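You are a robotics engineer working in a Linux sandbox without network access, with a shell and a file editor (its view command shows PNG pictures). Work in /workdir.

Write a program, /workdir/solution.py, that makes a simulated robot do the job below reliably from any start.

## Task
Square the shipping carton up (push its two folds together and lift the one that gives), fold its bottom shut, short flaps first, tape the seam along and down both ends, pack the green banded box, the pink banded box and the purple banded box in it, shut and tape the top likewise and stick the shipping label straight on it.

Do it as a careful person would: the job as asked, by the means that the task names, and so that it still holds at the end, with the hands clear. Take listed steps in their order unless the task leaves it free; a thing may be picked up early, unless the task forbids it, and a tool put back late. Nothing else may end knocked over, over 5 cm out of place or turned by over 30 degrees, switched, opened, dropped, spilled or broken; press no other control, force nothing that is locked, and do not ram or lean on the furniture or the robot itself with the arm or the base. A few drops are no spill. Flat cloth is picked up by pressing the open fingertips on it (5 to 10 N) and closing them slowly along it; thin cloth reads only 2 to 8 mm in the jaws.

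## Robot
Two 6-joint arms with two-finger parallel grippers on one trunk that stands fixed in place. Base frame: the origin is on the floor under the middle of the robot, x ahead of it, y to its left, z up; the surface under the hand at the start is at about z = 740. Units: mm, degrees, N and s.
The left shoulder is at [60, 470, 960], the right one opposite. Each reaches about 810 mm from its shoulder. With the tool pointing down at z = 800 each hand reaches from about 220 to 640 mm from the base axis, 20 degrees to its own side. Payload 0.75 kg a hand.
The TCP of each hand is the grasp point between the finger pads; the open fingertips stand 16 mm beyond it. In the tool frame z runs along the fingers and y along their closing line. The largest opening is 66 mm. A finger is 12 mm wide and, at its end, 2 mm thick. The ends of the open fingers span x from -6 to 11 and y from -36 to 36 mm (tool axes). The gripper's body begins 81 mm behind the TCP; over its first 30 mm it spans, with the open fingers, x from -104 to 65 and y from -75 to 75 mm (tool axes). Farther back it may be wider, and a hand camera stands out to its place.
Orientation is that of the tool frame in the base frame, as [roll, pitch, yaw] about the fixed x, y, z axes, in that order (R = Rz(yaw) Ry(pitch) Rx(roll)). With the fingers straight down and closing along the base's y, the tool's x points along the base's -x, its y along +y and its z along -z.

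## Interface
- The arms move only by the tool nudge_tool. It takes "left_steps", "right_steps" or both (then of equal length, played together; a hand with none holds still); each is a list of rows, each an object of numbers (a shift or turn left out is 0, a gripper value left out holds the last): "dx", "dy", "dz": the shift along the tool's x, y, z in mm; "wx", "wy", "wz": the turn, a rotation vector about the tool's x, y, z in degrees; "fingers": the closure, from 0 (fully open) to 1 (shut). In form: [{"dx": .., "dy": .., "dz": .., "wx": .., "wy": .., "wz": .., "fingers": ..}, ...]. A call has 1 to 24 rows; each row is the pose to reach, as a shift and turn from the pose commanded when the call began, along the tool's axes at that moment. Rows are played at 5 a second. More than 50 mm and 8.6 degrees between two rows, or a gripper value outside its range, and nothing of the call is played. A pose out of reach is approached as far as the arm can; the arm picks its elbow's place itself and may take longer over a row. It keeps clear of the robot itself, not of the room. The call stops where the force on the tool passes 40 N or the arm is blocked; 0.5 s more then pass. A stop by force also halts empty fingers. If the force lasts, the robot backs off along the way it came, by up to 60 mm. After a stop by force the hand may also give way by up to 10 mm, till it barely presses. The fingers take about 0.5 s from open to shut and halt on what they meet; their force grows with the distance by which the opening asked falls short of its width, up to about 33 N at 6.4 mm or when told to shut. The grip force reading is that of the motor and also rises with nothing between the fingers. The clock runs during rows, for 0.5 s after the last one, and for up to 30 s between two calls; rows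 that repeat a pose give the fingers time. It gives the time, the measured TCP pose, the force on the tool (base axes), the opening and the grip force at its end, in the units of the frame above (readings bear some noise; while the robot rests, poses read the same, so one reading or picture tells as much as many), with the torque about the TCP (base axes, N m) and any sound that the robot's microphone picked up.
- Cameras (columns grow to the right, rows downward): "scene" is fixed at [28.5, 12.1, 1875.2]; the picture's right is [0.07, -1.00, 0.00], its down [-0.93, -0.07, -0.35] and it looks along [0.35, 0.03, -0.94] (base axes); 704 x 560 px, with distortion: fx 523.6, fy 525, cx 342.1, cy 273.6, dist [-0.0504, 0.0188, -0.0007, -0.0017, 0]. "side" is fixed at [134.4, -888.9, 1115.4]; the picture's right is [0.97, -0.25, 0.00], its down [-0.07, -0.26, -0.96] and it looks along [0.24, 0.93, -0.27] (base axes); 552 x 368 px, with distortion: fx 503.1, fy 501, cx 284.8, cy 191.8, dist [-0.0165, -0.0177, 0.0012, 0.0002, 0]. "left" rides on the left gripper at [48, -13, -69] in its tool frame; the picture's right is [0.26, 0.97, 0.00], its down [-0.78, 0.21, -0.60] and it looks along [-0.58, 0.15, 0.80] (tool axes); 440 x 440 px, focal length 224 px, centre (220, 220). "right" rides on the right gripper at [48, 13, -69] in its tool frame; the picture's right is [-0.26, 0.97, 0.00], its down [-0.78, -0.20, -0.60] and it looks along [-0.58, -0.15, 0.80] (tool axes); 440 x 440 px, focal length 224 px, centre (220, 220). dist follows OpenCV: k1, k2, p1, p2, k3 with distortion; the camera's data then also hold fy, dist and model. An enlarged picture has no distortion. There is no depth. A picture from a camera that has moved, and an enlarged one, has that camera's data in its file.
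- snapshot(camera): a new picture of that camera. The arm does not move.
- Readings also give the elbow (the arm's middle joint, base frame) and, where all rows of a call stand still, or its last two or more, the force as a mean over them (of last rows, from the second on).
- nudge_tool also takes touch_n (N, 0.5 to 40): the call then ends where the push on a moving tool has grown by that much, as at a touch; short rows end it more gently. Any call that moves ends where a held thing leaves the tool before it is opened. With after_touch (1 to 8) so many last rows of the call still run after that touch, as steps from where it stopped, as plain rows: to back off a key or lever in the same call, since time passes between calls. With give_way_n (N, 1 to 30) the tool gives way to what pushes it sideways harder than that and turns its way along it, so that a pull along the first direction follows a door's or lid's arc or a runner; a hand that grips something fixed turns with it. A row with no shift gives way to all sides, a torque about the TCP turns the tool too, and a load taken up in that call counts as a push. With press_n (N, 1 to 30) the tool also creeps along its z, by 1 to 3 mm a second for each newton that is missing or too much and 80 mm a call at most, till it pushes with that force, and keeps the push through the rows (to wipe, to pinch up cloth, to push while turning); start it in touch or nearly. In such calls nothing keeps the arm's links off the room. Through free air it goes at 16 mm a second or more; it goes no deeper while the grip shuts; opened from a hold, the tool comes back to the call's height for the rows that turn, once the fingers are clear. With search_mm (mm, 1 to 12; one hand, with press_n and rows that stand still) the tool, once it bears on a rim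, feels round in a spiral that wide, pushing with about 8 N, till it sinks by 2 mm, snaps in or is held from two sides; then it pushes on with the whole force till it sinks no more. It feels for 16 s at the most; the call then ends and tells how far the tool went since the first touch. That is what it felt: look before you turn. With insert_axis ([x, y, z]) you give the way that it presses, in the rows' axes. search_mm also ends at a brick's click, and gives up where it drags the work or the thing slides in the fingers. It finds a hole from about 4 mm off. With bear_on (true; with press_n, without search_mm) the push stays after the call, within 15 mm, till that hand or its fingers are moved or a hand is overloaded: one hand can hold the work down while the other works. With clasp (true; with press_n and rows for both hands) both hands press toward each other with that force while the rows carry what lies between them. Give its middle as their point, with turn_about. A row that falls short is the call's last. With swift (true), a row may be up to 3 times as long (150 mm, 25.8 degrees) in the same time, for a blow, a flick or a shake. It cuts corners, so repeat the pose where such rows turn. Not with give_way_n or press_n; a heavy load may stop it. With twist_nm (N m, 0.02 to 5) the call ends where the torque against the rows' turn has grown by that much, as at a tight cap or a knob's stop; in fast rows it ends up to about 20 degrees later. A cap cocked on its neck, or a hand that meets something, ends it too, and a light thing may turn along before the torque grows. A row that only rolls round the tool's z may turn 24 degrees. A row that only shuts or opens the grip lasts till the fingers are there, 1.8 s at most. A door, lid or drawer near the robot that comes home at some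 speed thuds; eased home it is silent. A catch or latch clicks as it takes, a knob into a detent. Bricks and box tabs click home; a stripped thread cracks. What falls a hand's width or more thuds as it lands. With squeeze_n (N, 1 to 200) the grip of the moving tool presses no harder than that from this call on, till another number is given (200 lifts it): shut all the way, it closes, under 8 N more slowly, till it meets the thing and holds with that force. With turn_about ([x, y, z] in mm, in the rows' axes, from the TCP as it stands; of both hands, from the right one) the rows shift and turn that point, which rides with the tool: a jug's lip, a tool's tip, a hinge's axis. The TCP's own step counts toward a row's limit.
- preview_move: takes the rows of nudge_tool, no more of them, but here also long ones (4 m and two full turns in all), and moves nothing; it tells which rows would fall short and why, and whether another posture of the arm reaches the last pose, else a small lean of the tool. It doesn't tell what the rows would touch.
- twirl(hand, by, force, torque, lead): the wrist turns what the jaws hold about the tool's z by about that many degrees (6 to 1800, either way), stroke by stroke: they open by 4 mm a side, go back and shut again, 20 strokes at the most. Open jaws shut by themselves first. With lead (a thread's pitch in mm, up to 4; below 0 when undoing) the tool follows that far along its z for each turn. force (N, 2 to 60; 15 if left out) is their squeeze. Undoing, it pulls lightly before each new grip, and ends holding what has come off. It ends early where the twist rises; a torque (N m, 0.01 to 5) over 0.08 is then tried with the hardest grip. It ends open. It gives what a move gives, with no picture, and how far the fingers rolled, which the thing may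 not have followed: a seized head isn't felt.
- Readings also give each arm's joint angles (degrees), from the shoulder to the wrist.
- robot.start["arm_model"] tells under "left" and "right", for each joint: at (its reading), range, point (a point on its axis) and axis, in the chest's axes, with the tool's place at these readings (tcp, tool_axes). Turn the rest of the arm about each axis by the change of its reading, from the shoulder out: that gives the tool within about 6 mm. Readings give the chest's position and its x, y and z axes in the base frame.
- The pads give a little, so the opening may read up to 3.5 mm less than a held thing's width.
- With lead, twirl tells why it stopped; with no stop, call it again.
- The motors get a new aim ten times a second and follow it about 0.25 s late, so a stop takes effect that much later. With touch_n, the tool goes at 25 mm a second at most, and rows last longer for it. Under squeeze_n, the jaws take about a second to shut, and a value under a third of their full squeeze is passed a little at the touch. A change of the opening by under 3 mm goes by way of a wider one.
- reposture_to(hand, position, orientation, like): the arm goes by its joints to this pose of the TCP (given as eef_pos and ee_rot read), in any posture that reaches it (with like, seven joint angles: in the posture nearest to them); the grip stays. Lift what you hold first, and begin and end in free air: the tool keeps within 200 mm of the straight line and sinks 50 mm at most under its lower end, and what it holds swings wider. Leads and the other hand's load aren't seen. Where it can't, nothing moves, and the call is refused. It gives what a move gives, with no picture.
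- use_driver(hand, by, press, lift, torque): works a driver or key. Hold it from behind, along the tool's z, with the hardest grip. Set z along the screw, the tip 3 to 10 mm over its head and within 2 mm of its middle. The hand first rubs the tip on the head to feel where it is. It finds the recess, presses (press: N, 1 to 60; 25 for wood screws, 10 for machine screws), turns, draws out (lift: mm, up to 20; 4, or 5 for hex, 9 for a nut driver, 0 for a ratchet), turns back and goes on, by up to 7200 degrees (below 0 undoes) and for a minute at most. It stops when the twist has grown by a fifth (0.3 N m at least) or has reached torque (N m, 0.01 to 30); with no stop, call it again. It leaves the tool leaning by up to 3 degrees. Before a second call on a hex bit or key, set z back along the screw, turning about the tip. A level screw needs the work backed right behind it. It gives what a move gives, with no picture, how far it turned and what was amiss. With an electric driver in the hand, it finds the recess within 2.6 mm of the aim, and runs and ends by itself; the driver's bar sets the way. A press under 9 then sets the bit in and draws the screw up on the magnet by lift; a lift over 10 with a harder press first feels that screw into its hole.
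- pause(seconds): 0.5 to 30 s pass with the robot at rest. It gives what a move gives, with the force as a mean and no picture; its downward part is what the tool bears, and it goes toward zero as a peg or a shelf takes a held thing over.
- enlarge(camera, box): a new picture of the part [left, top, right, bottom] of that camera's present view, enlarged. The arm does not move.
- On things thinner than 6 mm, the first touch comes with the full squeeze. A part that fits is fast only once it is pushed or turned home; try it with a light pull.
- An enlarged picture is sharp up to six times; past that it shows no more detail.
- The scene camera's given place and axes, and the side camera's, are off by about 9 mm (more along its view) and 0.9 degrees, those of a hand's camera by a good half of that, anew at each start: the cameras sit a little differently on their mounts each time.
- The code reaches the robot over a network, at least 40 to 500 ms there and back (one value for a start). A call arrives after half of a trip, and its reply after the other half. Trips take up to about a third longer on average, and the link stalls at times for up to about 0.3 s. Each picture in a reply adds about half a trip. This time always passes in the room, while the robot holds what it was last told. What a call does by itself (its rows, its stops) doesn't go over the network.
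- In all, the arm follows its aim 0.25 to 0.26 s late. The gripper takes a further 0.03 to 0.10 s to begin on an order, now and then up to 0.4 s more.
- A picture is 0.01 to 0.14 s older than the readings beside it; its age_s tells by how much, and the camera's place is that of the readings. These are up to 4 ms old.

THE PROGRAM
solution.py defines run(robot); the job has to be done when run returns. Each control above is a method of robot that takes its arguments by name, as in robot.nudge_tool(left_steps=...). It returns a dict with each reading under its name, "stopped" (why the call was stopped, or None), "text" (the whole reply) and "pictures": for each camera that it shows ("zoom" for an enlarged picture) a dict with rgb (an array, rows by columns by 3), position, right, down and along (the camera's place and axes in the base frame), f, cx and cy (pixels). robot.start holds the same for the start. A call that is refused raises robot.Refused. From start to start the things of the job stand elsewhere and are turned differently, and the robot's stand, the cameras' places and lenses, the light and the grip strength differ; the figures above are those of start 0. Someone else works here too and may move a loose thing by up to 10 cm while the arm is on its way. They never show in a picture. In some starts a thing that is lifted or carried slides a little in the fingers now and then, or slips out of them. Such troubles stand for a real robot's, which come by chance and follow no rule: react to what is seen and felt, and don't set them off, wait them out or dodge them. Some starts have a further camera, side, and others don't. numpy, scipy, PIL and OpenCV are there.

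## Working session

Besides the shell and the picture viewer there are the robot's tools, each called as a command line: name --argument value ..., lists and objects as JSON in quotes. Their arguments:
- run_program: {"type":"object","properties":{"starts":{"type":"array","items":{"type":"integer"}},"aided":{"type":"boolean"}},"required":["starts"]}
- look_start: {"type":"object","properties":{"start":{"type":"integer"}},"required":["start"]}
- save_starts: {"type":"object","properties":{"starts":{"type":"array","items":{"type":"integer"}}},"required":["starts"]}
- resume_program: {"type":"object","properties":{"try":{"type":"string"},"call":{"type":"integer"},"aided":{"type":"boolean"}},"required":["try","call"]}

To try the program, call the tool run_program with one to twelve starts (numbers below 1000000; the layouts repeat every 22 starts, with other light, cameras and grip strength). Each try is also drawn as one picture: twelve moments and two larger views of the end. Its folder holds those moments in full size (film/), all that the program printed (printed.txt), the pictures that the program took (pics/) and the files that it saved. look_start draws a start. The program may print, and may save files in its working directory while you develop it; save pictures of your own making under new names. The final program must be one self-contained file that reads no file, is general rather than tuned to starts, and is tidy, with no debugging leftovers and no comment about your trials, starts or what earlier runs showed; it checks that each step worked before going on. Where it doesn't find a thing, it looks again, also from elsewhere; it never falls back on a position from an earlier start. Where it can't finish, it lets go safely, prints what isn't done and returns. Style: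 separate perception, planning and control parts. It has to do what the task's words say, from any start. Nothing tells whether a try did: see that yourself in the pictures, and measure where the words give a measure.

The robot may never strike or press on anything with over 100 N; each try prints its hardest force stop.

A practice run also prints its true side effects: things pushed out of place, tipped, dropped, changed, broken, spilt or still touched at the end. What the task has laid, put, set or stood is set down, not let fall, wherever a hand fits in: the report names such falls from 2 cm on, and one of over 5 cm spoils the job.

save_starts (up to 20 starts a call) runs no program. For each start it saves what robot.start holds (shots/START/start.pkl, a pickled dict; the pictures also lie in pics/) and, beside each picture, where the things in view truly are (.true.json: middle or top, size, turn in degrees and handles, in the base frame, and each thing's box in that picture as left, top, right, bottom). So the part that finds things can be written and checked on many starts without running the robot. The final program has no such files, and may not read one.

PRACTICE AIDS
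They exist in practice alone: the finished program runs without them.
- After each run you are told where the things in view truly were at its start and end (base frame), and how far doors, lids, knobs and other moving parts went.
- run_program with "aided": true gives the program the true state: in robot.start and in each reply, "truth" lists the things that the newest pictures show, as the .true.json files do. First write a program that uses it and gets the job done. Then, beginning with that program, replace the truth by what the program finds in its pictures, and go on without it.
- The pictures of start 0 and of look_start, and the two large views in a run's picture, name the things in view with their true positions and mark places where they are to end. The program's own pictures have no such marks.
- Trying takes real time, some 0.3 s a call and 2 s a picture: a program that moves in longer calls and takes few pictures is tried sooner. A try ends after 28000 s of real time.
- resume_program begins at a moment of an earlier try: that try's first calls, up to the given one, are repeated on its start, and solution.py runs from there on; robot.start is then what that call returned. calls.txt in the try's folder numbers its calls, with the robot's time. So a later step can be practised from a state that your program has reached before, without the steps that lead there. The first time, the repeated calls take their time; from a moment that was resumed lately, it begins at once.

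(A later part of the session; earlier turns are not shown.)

View /workdir/tmp/v1.png

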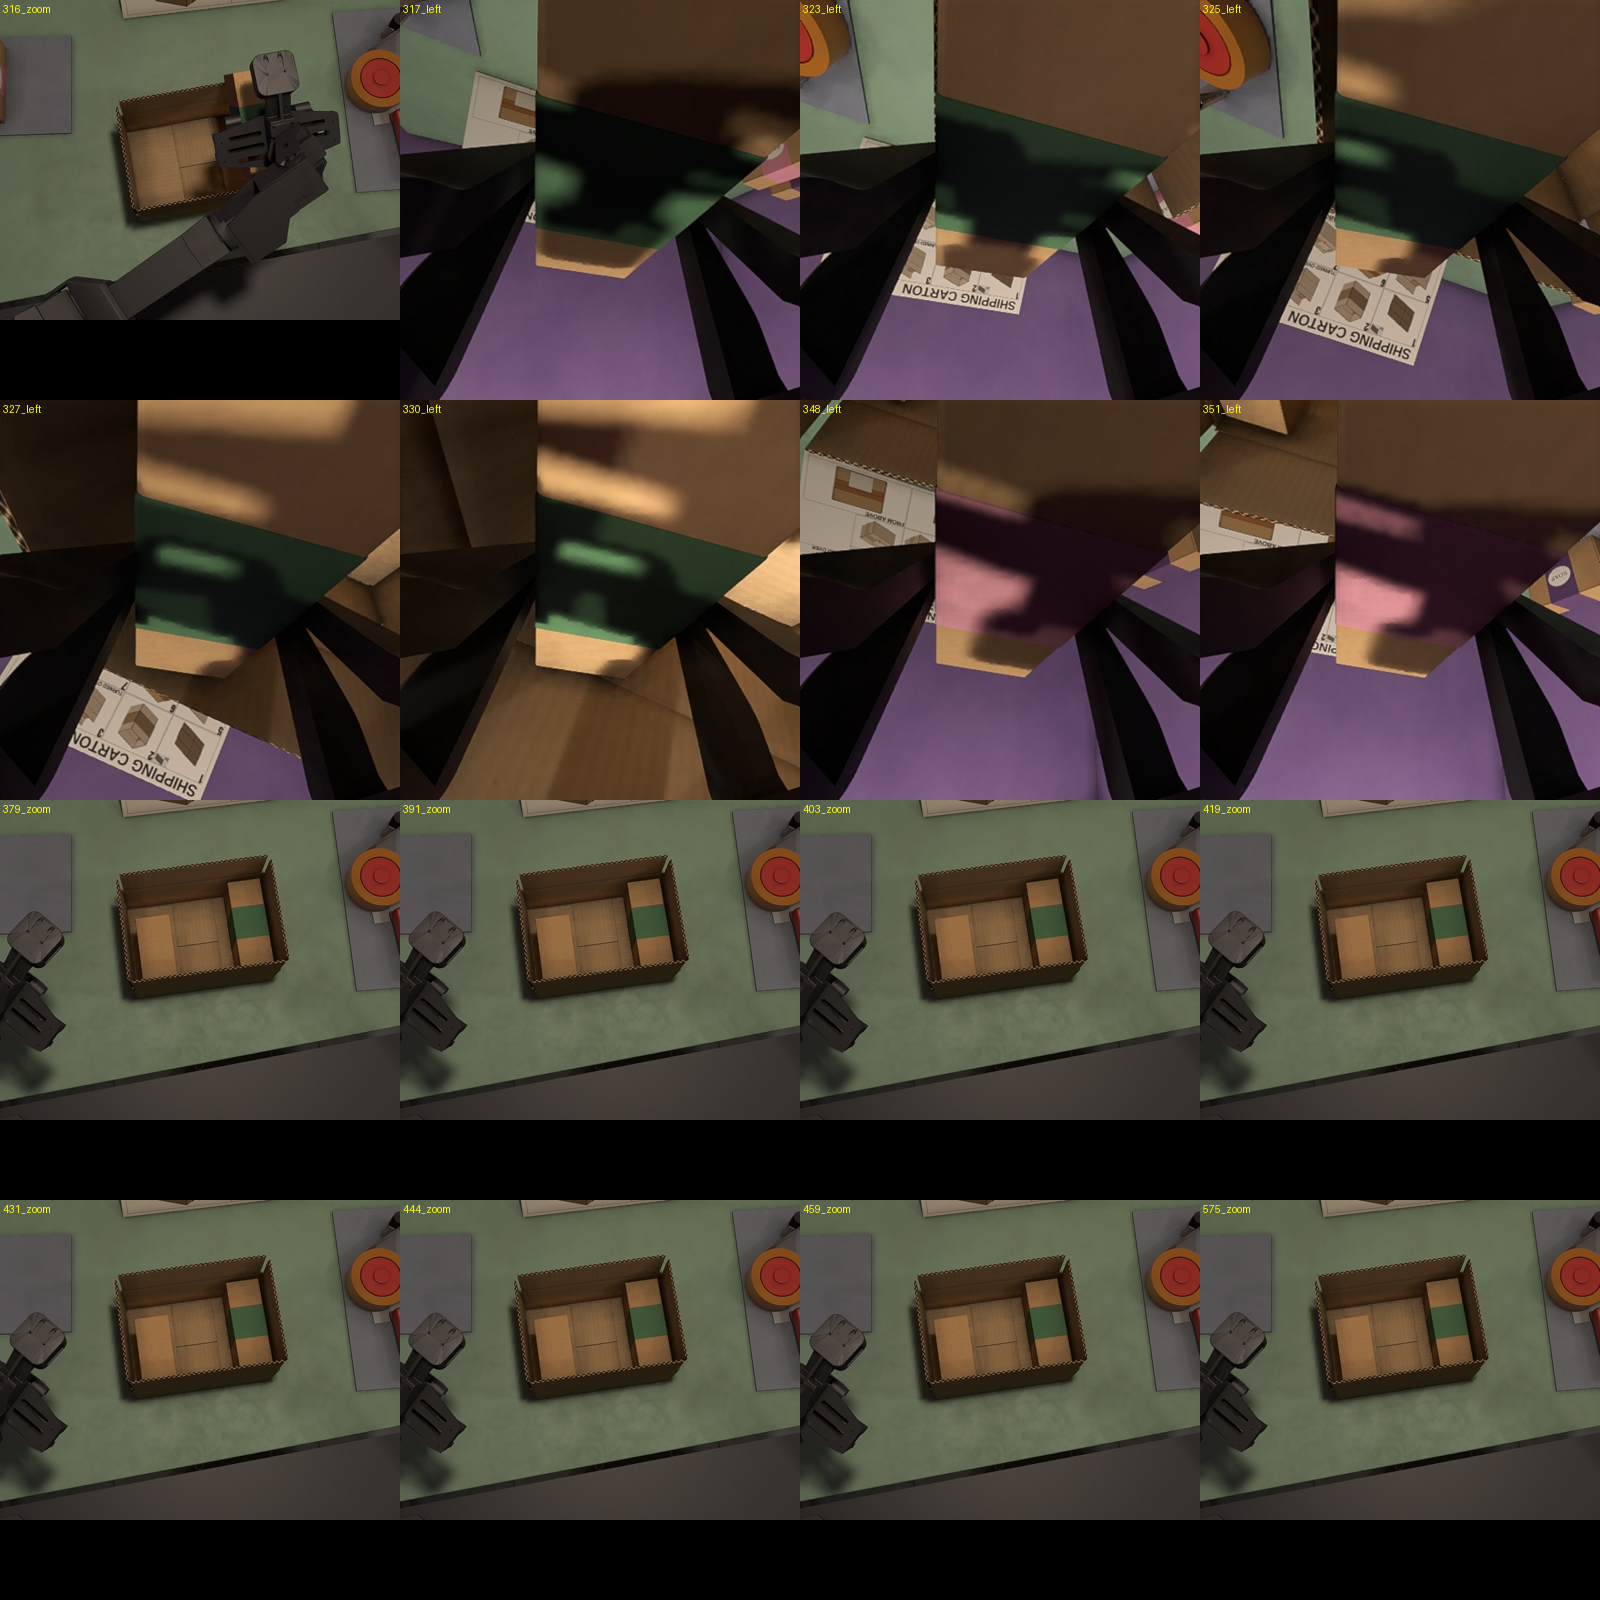

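```bash
cd /workdir && cat tmp/ver.py; python3 tmp/ver.py 082 tmp/v1.png 200 201 202 203 204 206; python3 tmp/ver.py 082 tmp/v2.png 207 208 209 210 211
```

```text
import sys,glob,os,re
from PIL import Image, ImageDraw
def pics(d):
    return sorted(glob.glob(d+'/pics/*.png'))
def sheet(dirs,out,S=300):
    rows=[]
    for d in dirs:
        p=pics(d)
        names=[os.path.basename(x) for x in p]
        # tape checks: a left picture followed directly by a right one
        pairs=[(p[i],p[i+1]) for i in range(len(p)-1) if names[i].endswith('left.png') and names[i+1].endswith('right.png') and int(names[i][:3 if names[i][3]=='_' else 4])>100 and int(names[i+1].split('_')[0])-int(names[i].split('_')[0])==1]
        zs=[x for x in p if x.endswith('zoom.png')]
        row=[]
        if pairs: row+=list(pairs[0])
        if len(pairs)>1: row+=list(pairs[-1])
        row.append(zs[-1])
        rows.append((d,row))
    W=max(len(r) for _,r in rows)
    im=Image.new('RGB',(W*S,len(rows)*S))
    for j,(d,r) in enumerate(rows):
        for i,f in enumerate(r):
            a=Image.open(f).convert('RGB'); a.thumbnail((S,S),Image.LANCZOS)
            im.paste(a,(i*S,j*S))
            ImageDraw.Draw(im).text((i*S+3,j*S+3),d.split('start')[1]+' '+os.path.basename(f),fill=(255,255,0))
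    im.save(out)
if __name__=='__main__':
    sheet([glob.glob('runs/%s_start%s'%(sys.argv[1],s))[0] for s in sys.argv[3:]],sys.argv[2])
```

View /workdir/tmp/v1.png

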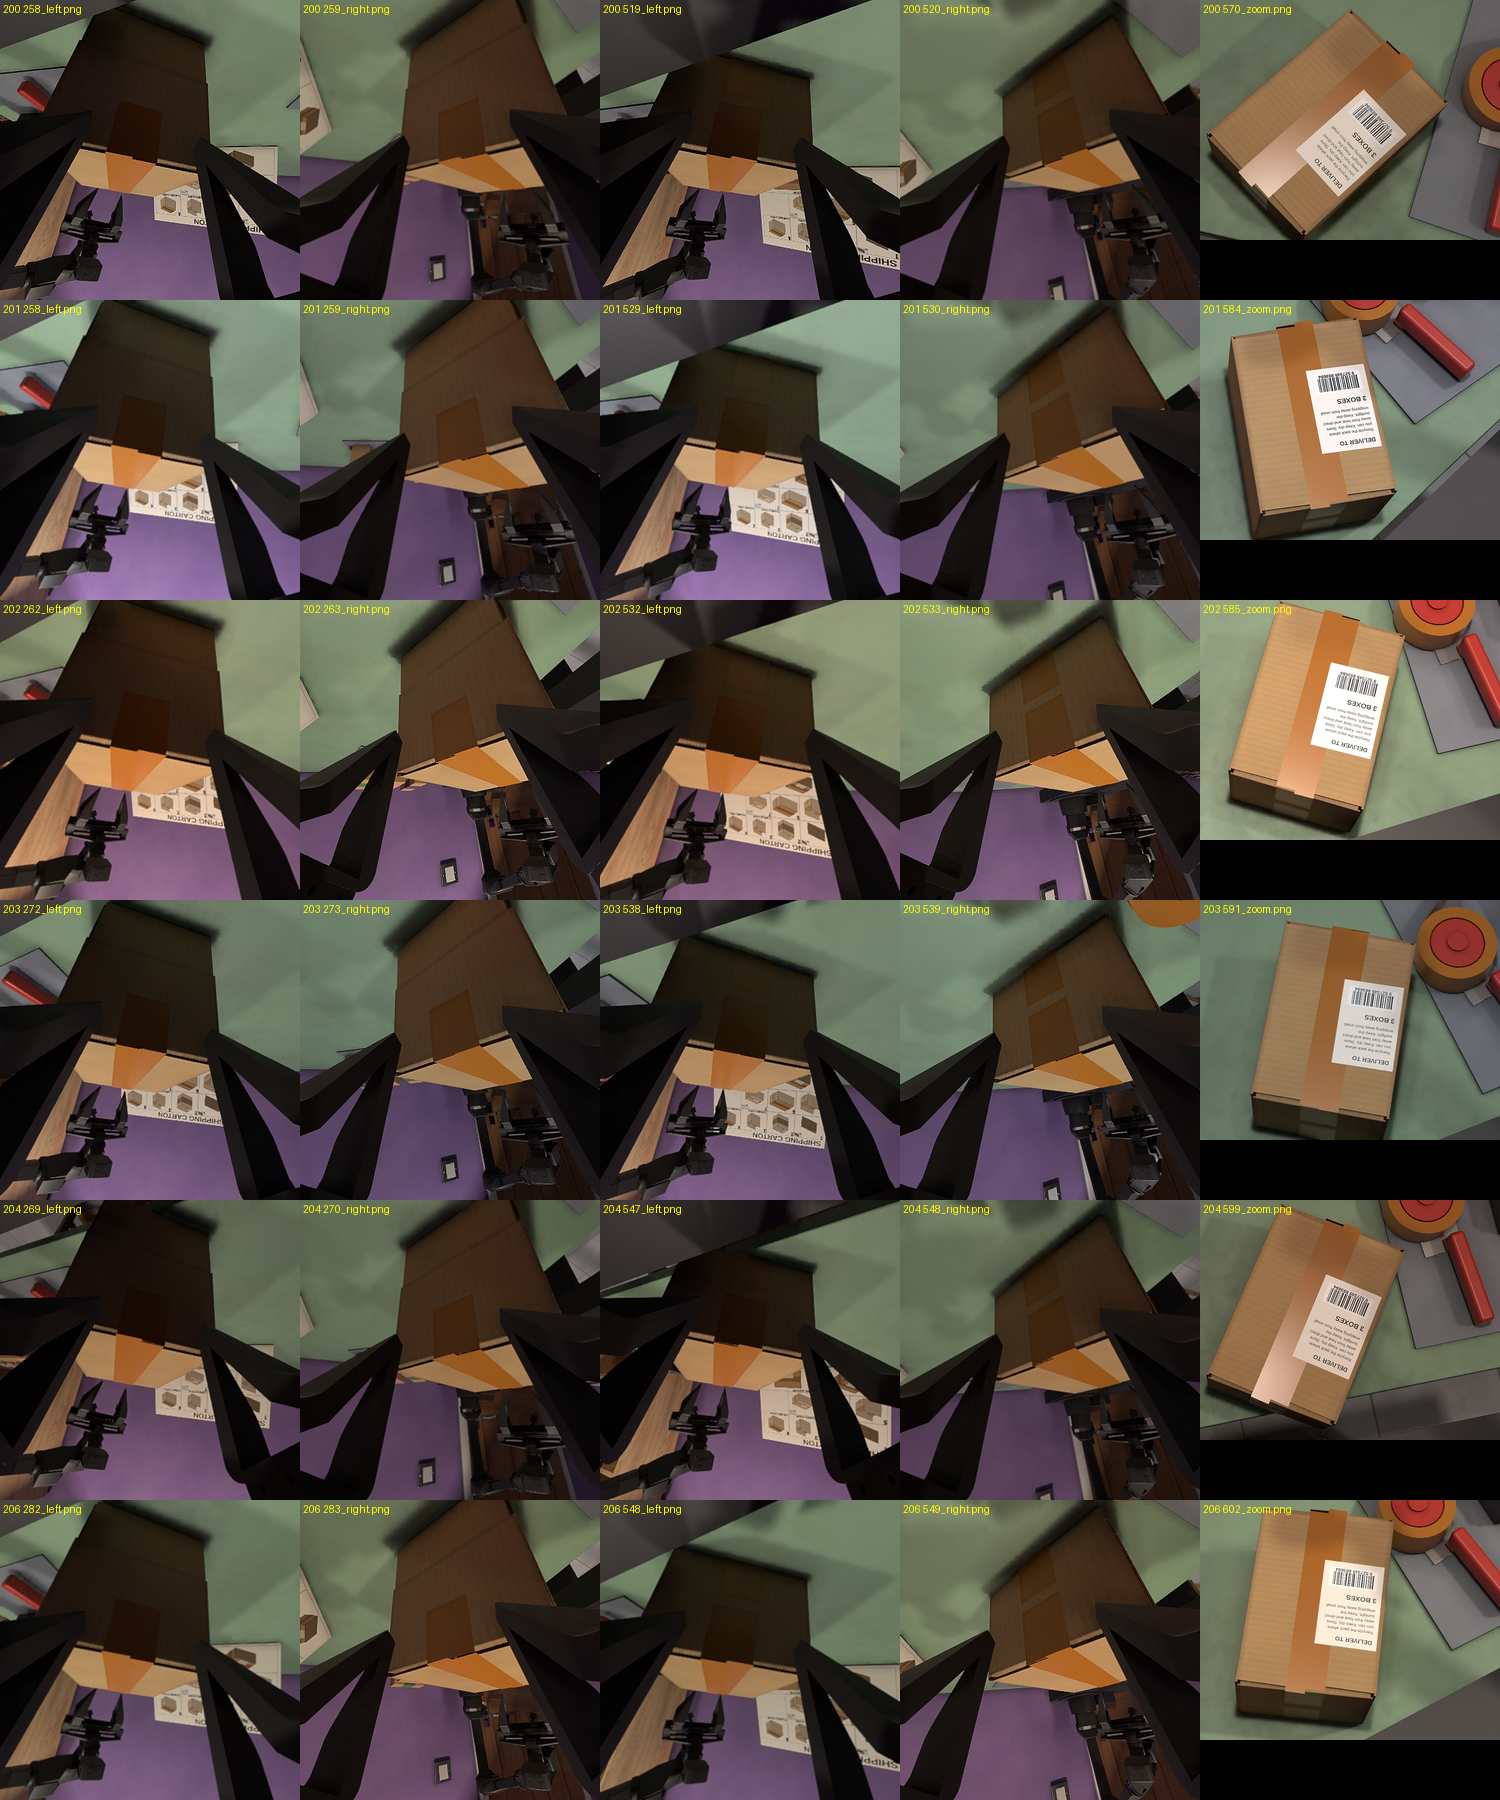

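View /workdir/tmp/v2.png

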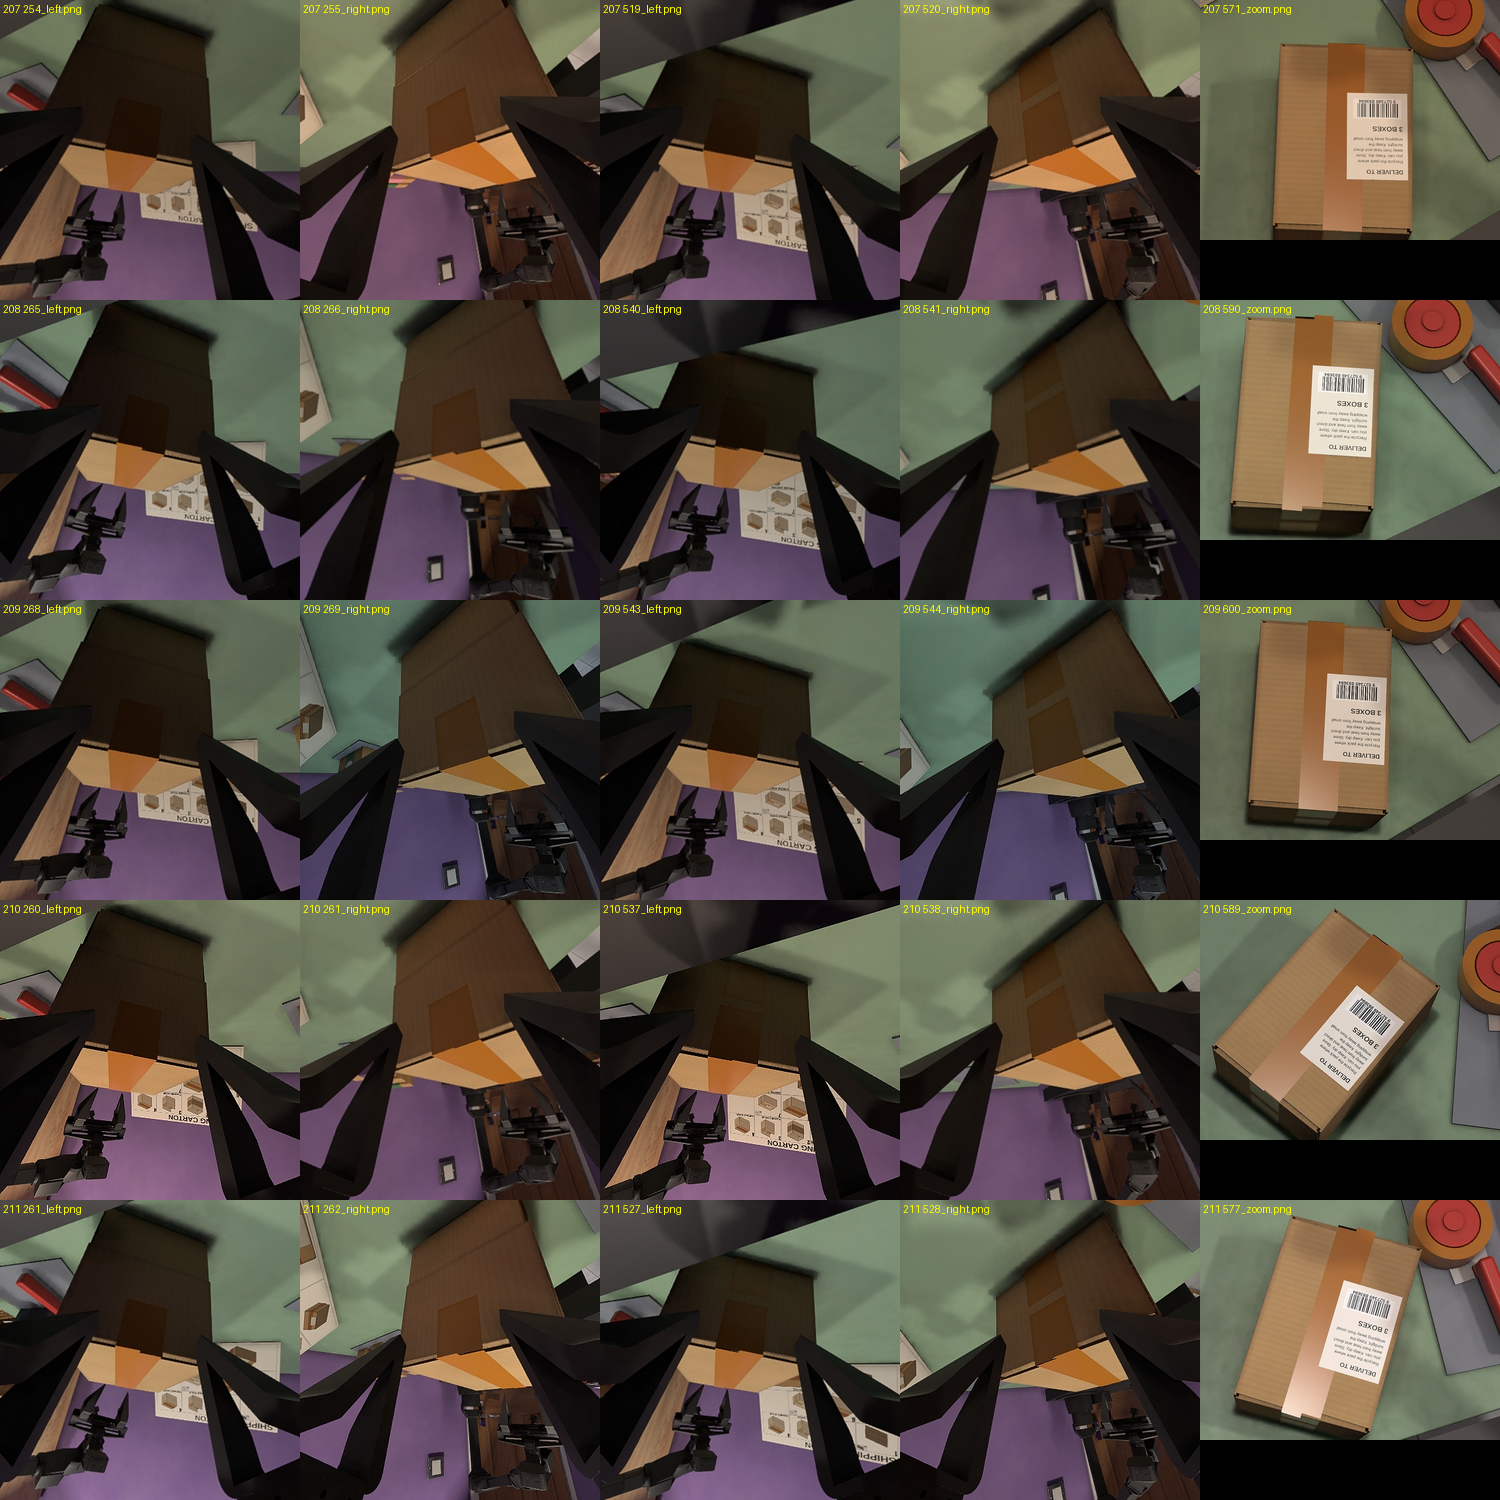

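```bash
cd /workdir
sed -n 1,215p src/c_perception.py
```

```text
# ---------------------------------------------------------------------------
# Perception: fitting the outlines of the things to pictures
# ---------------------------------------------------------------------------
def camera_pose(picture):
    axes = np.c_[picture["right"], picture["down"], picture["along"]]
    return Pose(picture["position"], Rotation.from_matrix(axes).as_matrix())


def nudged(pose, change):
    """A pose shifted and turned in its own axes by six small numbers."""
    return pose @ Pose(change[:3], from_rotvec(change[3:6]))


class View:
    """A picture without distortion, the pose of its camera, and which of its pixels show the robot."""

    def __init__(self, picture, camera):
        self.camera, self.focal, self.centre = camera, picture["f"], vec(picture["cx"], picture["cy"]) - 0.5
        self.logs = np.log(cv2.GaussianBlur(picture["rgb"].astype(np.float32), (0, 0), 0.8) + 10)
        self.hidden = np.zeros(self.logs.shape[:2], np.uint8)

    def depth(self, points):
        return np.maximum((points - self.camera.p) @ self.camera.R[:, 2], 10.0)

    def project(self, points):
        across = (points - self.camera.p) @ self.camera.R[:, :2]
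        return self.centre + self.focal * across / self.depth(points)[..., None]

    def cover(self, solids):
        """The pixels that these solids take up."""
        mask = np.zeros_like(self.hidden)
        for solid in solids:
            hull = cv2.convexHull(np.clip(self.project(solid) * 8, -1e5, 1e5).round().astype(np.int32))
            cv2.fillConvexPoly(mask, hull, 1, shift=3)
        return mask

    def hide(self, solids, margin):
        self.hidden |= cv2.dilate(self.cover(solids), np.ones((2 * margin + 1,) * 2, np.uint8))

    def tint(self, mix):
        """The picture as a mix of the logarithms of red, green and blue, or as all three; NaN where hidden."""
        return np.where(self.hidden[..., None], np.float32(np.nan), self.logs) @ np.float32(mix)


def contrast(inner, outer, colours):
    """The step down from a thing to its background in one tint, or the size of the step in all colours."""
    return np.linalg.norm(inner - outer, axis=-1) if colours else inner - outer


def sample(image, pixels):
    """The values at these pixels (an array with two or three axes), NaN outside the image."""
    places = np.clip(pixels, -1e4, 1e4).astype(np.float32).reshape(len(pixels), -1, 2)
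    values = cv2.remap(image, places, None, cv2.INTER_LINEAR, borderValue=(np.nan,) * 4)
    return values.reshape(pixels.shape[:-1] + image.shape[2:])


BLEED = 0.5                     # pixels by which a bright thing seems larger than it is
WARM, BLUE = (1, -0.5, -0.5), (0, 0, 1)      # tints in which a thing stands out from what is round it
ANY_COLOUR = np.eye(3)


class Outline:
    """Points along the silhouette of some solids in a view, and the edges that the picture shows near them."""

    def __init__(self, view, solids, spacing=6.0):
        self.view = view
        corners, ends, shares, start = np.vstack(solids), [], [], 0
        pixels = view.project(corners)
        for solid in solids:
            hull = start + cv2.convexHull(np.float32(pixels[start:start + len(solid)]), returnPoints=False)[:, 0]
            start += len(solid)
            for a, b in zip(hull, np.roll(hull, -1)):
                count = int(np.linalg.norm(corners[a] - corners[b]) / spacing + 0.3)
                ends += [(a, b)] * count
                shares += list((np.arange(count) + 0.5) / max(count, 1))
        self.ends, self.shares = np.array(ends), np.array(shares)[:, None]
        along = pixels[self.ends[:, 1]] - pixels[self.ends[:, 0]]
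        self.normals = along[:, ::-1] * (1, -1) / (np.linalg.norm(along, axis=1, keepdims=True) + 1e-9)
        beside = view.project(self.points(corners))[:, None] + self.normals[:, None] * vec(2, 4)[:, None]
        if np.linalg.matrix_rank(corners - corners[0], 0.1) > 2:        # a flat pattern shows its inner edges too
            self.keep(~(sample(np.float32(view.cover(solids)), beside) > 0.1).any(axis=1))
        self.total = len(self.ends)
        self.found = None

    def keep(self, chosen):
        self.ends, self.shares, self.normals = self.ends[chosen], self.shares[chosen], self.normals[chosen]

    def points(self, corners):
        return corners[self.ends[:, 0]] * (1 - self.shares) + corners[self.ends[:, 1]] * self.shares

    def seek(self, corners, image, reach):
        """Look `reach` mm to both sides of each point for the step down from the thing to its background."""
        points = self.points(corners)
        pixels, scale = self.view.project(points), self.view.focal / self.view.depth(points)
        offsets = np.linspace(-1, 1, 61) * np.maximum(reach * scale, 2.0)[:, None]
        half = np.maximum(1.3, offsets[:, 1:2] - offsets[:, :1])
        inner, outer = (sample(image, pixels[:, None] + self.normals[:, None] * (offsets + s)[..., None])
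                        for s in (-half, half))
        steps = contrast(inner, outer, image.ndim == 3)
        visible = np.isfinite(steps[:, 30])
        steps = np.nan_to_num(steps) * (1 - 0.25 * (reach > 5) * abs(np.linspace(-1, 1, 61)))
        best, rows = steps.argmax(axis=1), np.arange(len(points))
        self.visible = visible.sum()
        good = (visible | (reach > 5)) & (steps[rows, best] > 0.1) & (best > 0) & (best < 60)
        self.found = (pixels + self.normals * (offsets[rows, best][:, None] - BLEED * (image.ndim == 2)))[good]
        self.scale = scale[good]
        self.keep(good)
        return self

    def misfit(self, corners):
        """How far (mm) the points lie outside the edges that were found."""
        return ((self.view.project(self.points(corners)) - self.found) * self.normals).sum(axis=1) / self.scale


def robust_fit(misfit, guess, prior, spread, tolerance):
    """The numbers near `prior` that make most of the misfits smaller than the tolerance."""
    def cost(x):
        errors = misfit(x)
        return np.r_[errors / np.sqrt(1 + (errors / tolerance) ** 2) / 3.0, (x - prior) / spread]
    return least_squares(cost, guess, max_nfev=8).x


class Sighting:
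    """A fitted thing: its numbers, the share of its outline that was in sight and the share of that which fits."""

    def __init__(self, numbers, in_sight, fitting):
        self.numbers, self.in_sight, self.fitting = numbers, in_sight, fitting

    def sure(self, in_sight=0.45, fitting=0.55):
        return self.in_sight >= in_sight and self.fitting >= fitting


def refine(view, model, guess, spread, tint=WARM, reaches=(14, 7, 4, 3)):
    """Fit model(numbers) -> solids to the view, from a guess that is about as close as the first reach."""
    image, numbers = view.tint(tint), np.array(guess, float)
    for reach in reaches:
        solids = model(numbers)
        outline = Outline(view, solids).seek(np.vstack(solids), image, reach)
        if len(outline.ends) < 8:
            return Sighting(numbers, 0.0, 0.0)
        numbers = robust_fit(lambda x: outline.misfit(np.vstack(model(x))), numbers, guess, spread, reach / 3)
    close = np.abs(outline.misfit(np.vstack(model(numbers)))) < 2.0
    return Sighting(numbers, outline.visible / outline.total, close.sum() / outline.visible)


def search(view, model, guess, shift, turn, tint=WARM, step=7.0, turn_step=4.0):
    """The best of the model's places (its numbers begin with x, y and azimuth) on a grid round a guess."""
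    image = cv2.GaussianBlur(view.tint(tint), (0, 0), 1.0)
    offsets = np.arange(-(shift // step), shift // step + 1) * step
    grid = block(offsets, offsets, (0,))
    best = (-np.inf, None)
    for angle in np.arange(-(turn // turn_step), turn // turn_step + 1) * turn_step:
        numbers = np.array(guess, float)
        numbers[2] += angle
        solids = model(numbers)
        outline = Outline(view, solids, 12.0)
        points = outline.points(np.vstack(solids))
        pixels = view.project(points + grid[:, None])
        across = outline.normals * (0.8 * step * view.focal / view.depth(points))[:, None]
        steps = contrast(sample(image, pixels - across), sample(image, pixels + across), image.ndim == 3)
        scores = np.nan_to_num(np.tanh(steps / 0.4), nan=0.2).mean(axis=1)
        if scores.max() > best[0]:
            numbers[:2] += grid[scores.argmax(), :2]
            best = (scores.max(), numbers)
    return best[1]


def locate(view, model, guess, spread, shift, turn, tint=WARM):
    """Find a thing that lies within `shift` mm and `turn` degrees of a guess."""
    return refine(view, model, search(view, model, guess, shift, turn, tint), spread, tint)


def flat_carton(numbers):
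    return SLEEVE.model((*numbers, FLAT_SHEAR))


def locate_flat(view, guess, shift, turn):
    """Find the flat carton with a camera that is not calibrated yet: a fourth number tells how much nearer it seems."""
    toward = unit(view.camera.p - vec(*guess[:2], TABLE))
    return locate(view, lambda x: flat_carton(x[:3]) + toward * x[3], (*guess[:3], 0), (30, 30, 5, 20), shift, turn)


def confirm_carton(view, carton, place):
    """Fit the carton, of which much may be hidden, near a place that was measured just before."""
    return locate(view, carton.model, place, (20, 20, 8, 0.3), 21, 4)


def locate_carton(view, carton, guess, shift, turn):
    """Find the carton; while none of its flaps is folded its shear may be far from the guess too."""
    shears = [guess[3]]
    if carton.upper == carton.lower == OPEN and guess[3] > 20:
        shears += [guess[3] + change for change in (-9, -18, 9, 18)]
    if carton is SLEEVE and shift > 50:
        shears += [FLAT_SHEAR, 20, 35, 50, 65]
    best = None
    for shear in shears:
        seen = locate(view, carton.model, (*guess[:3], shear), (20, 20, 8, 8), shift, turn)
        if best is None or seen.fitting > best.fitting:
            best = seen
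        if best.fitting > 0.93:
            break
    return best


def standing_on(height, solids):
    """The model of a thing that stands level; its numbers are x, y, azimuth and, if given, how much higher it seems."""
    return lambda numbers: placed(level(numbers[0], numbers[1], height + sum(numbers[3:]), numbers[2]), solids)


gun_model, box_model = standing_on(BOARDS, GUN_SOLIDS), standing_on(BOARDS, BOX_TOP)
label_model = standing_on(FEEDER_TOP, LABEL_FACE)
```

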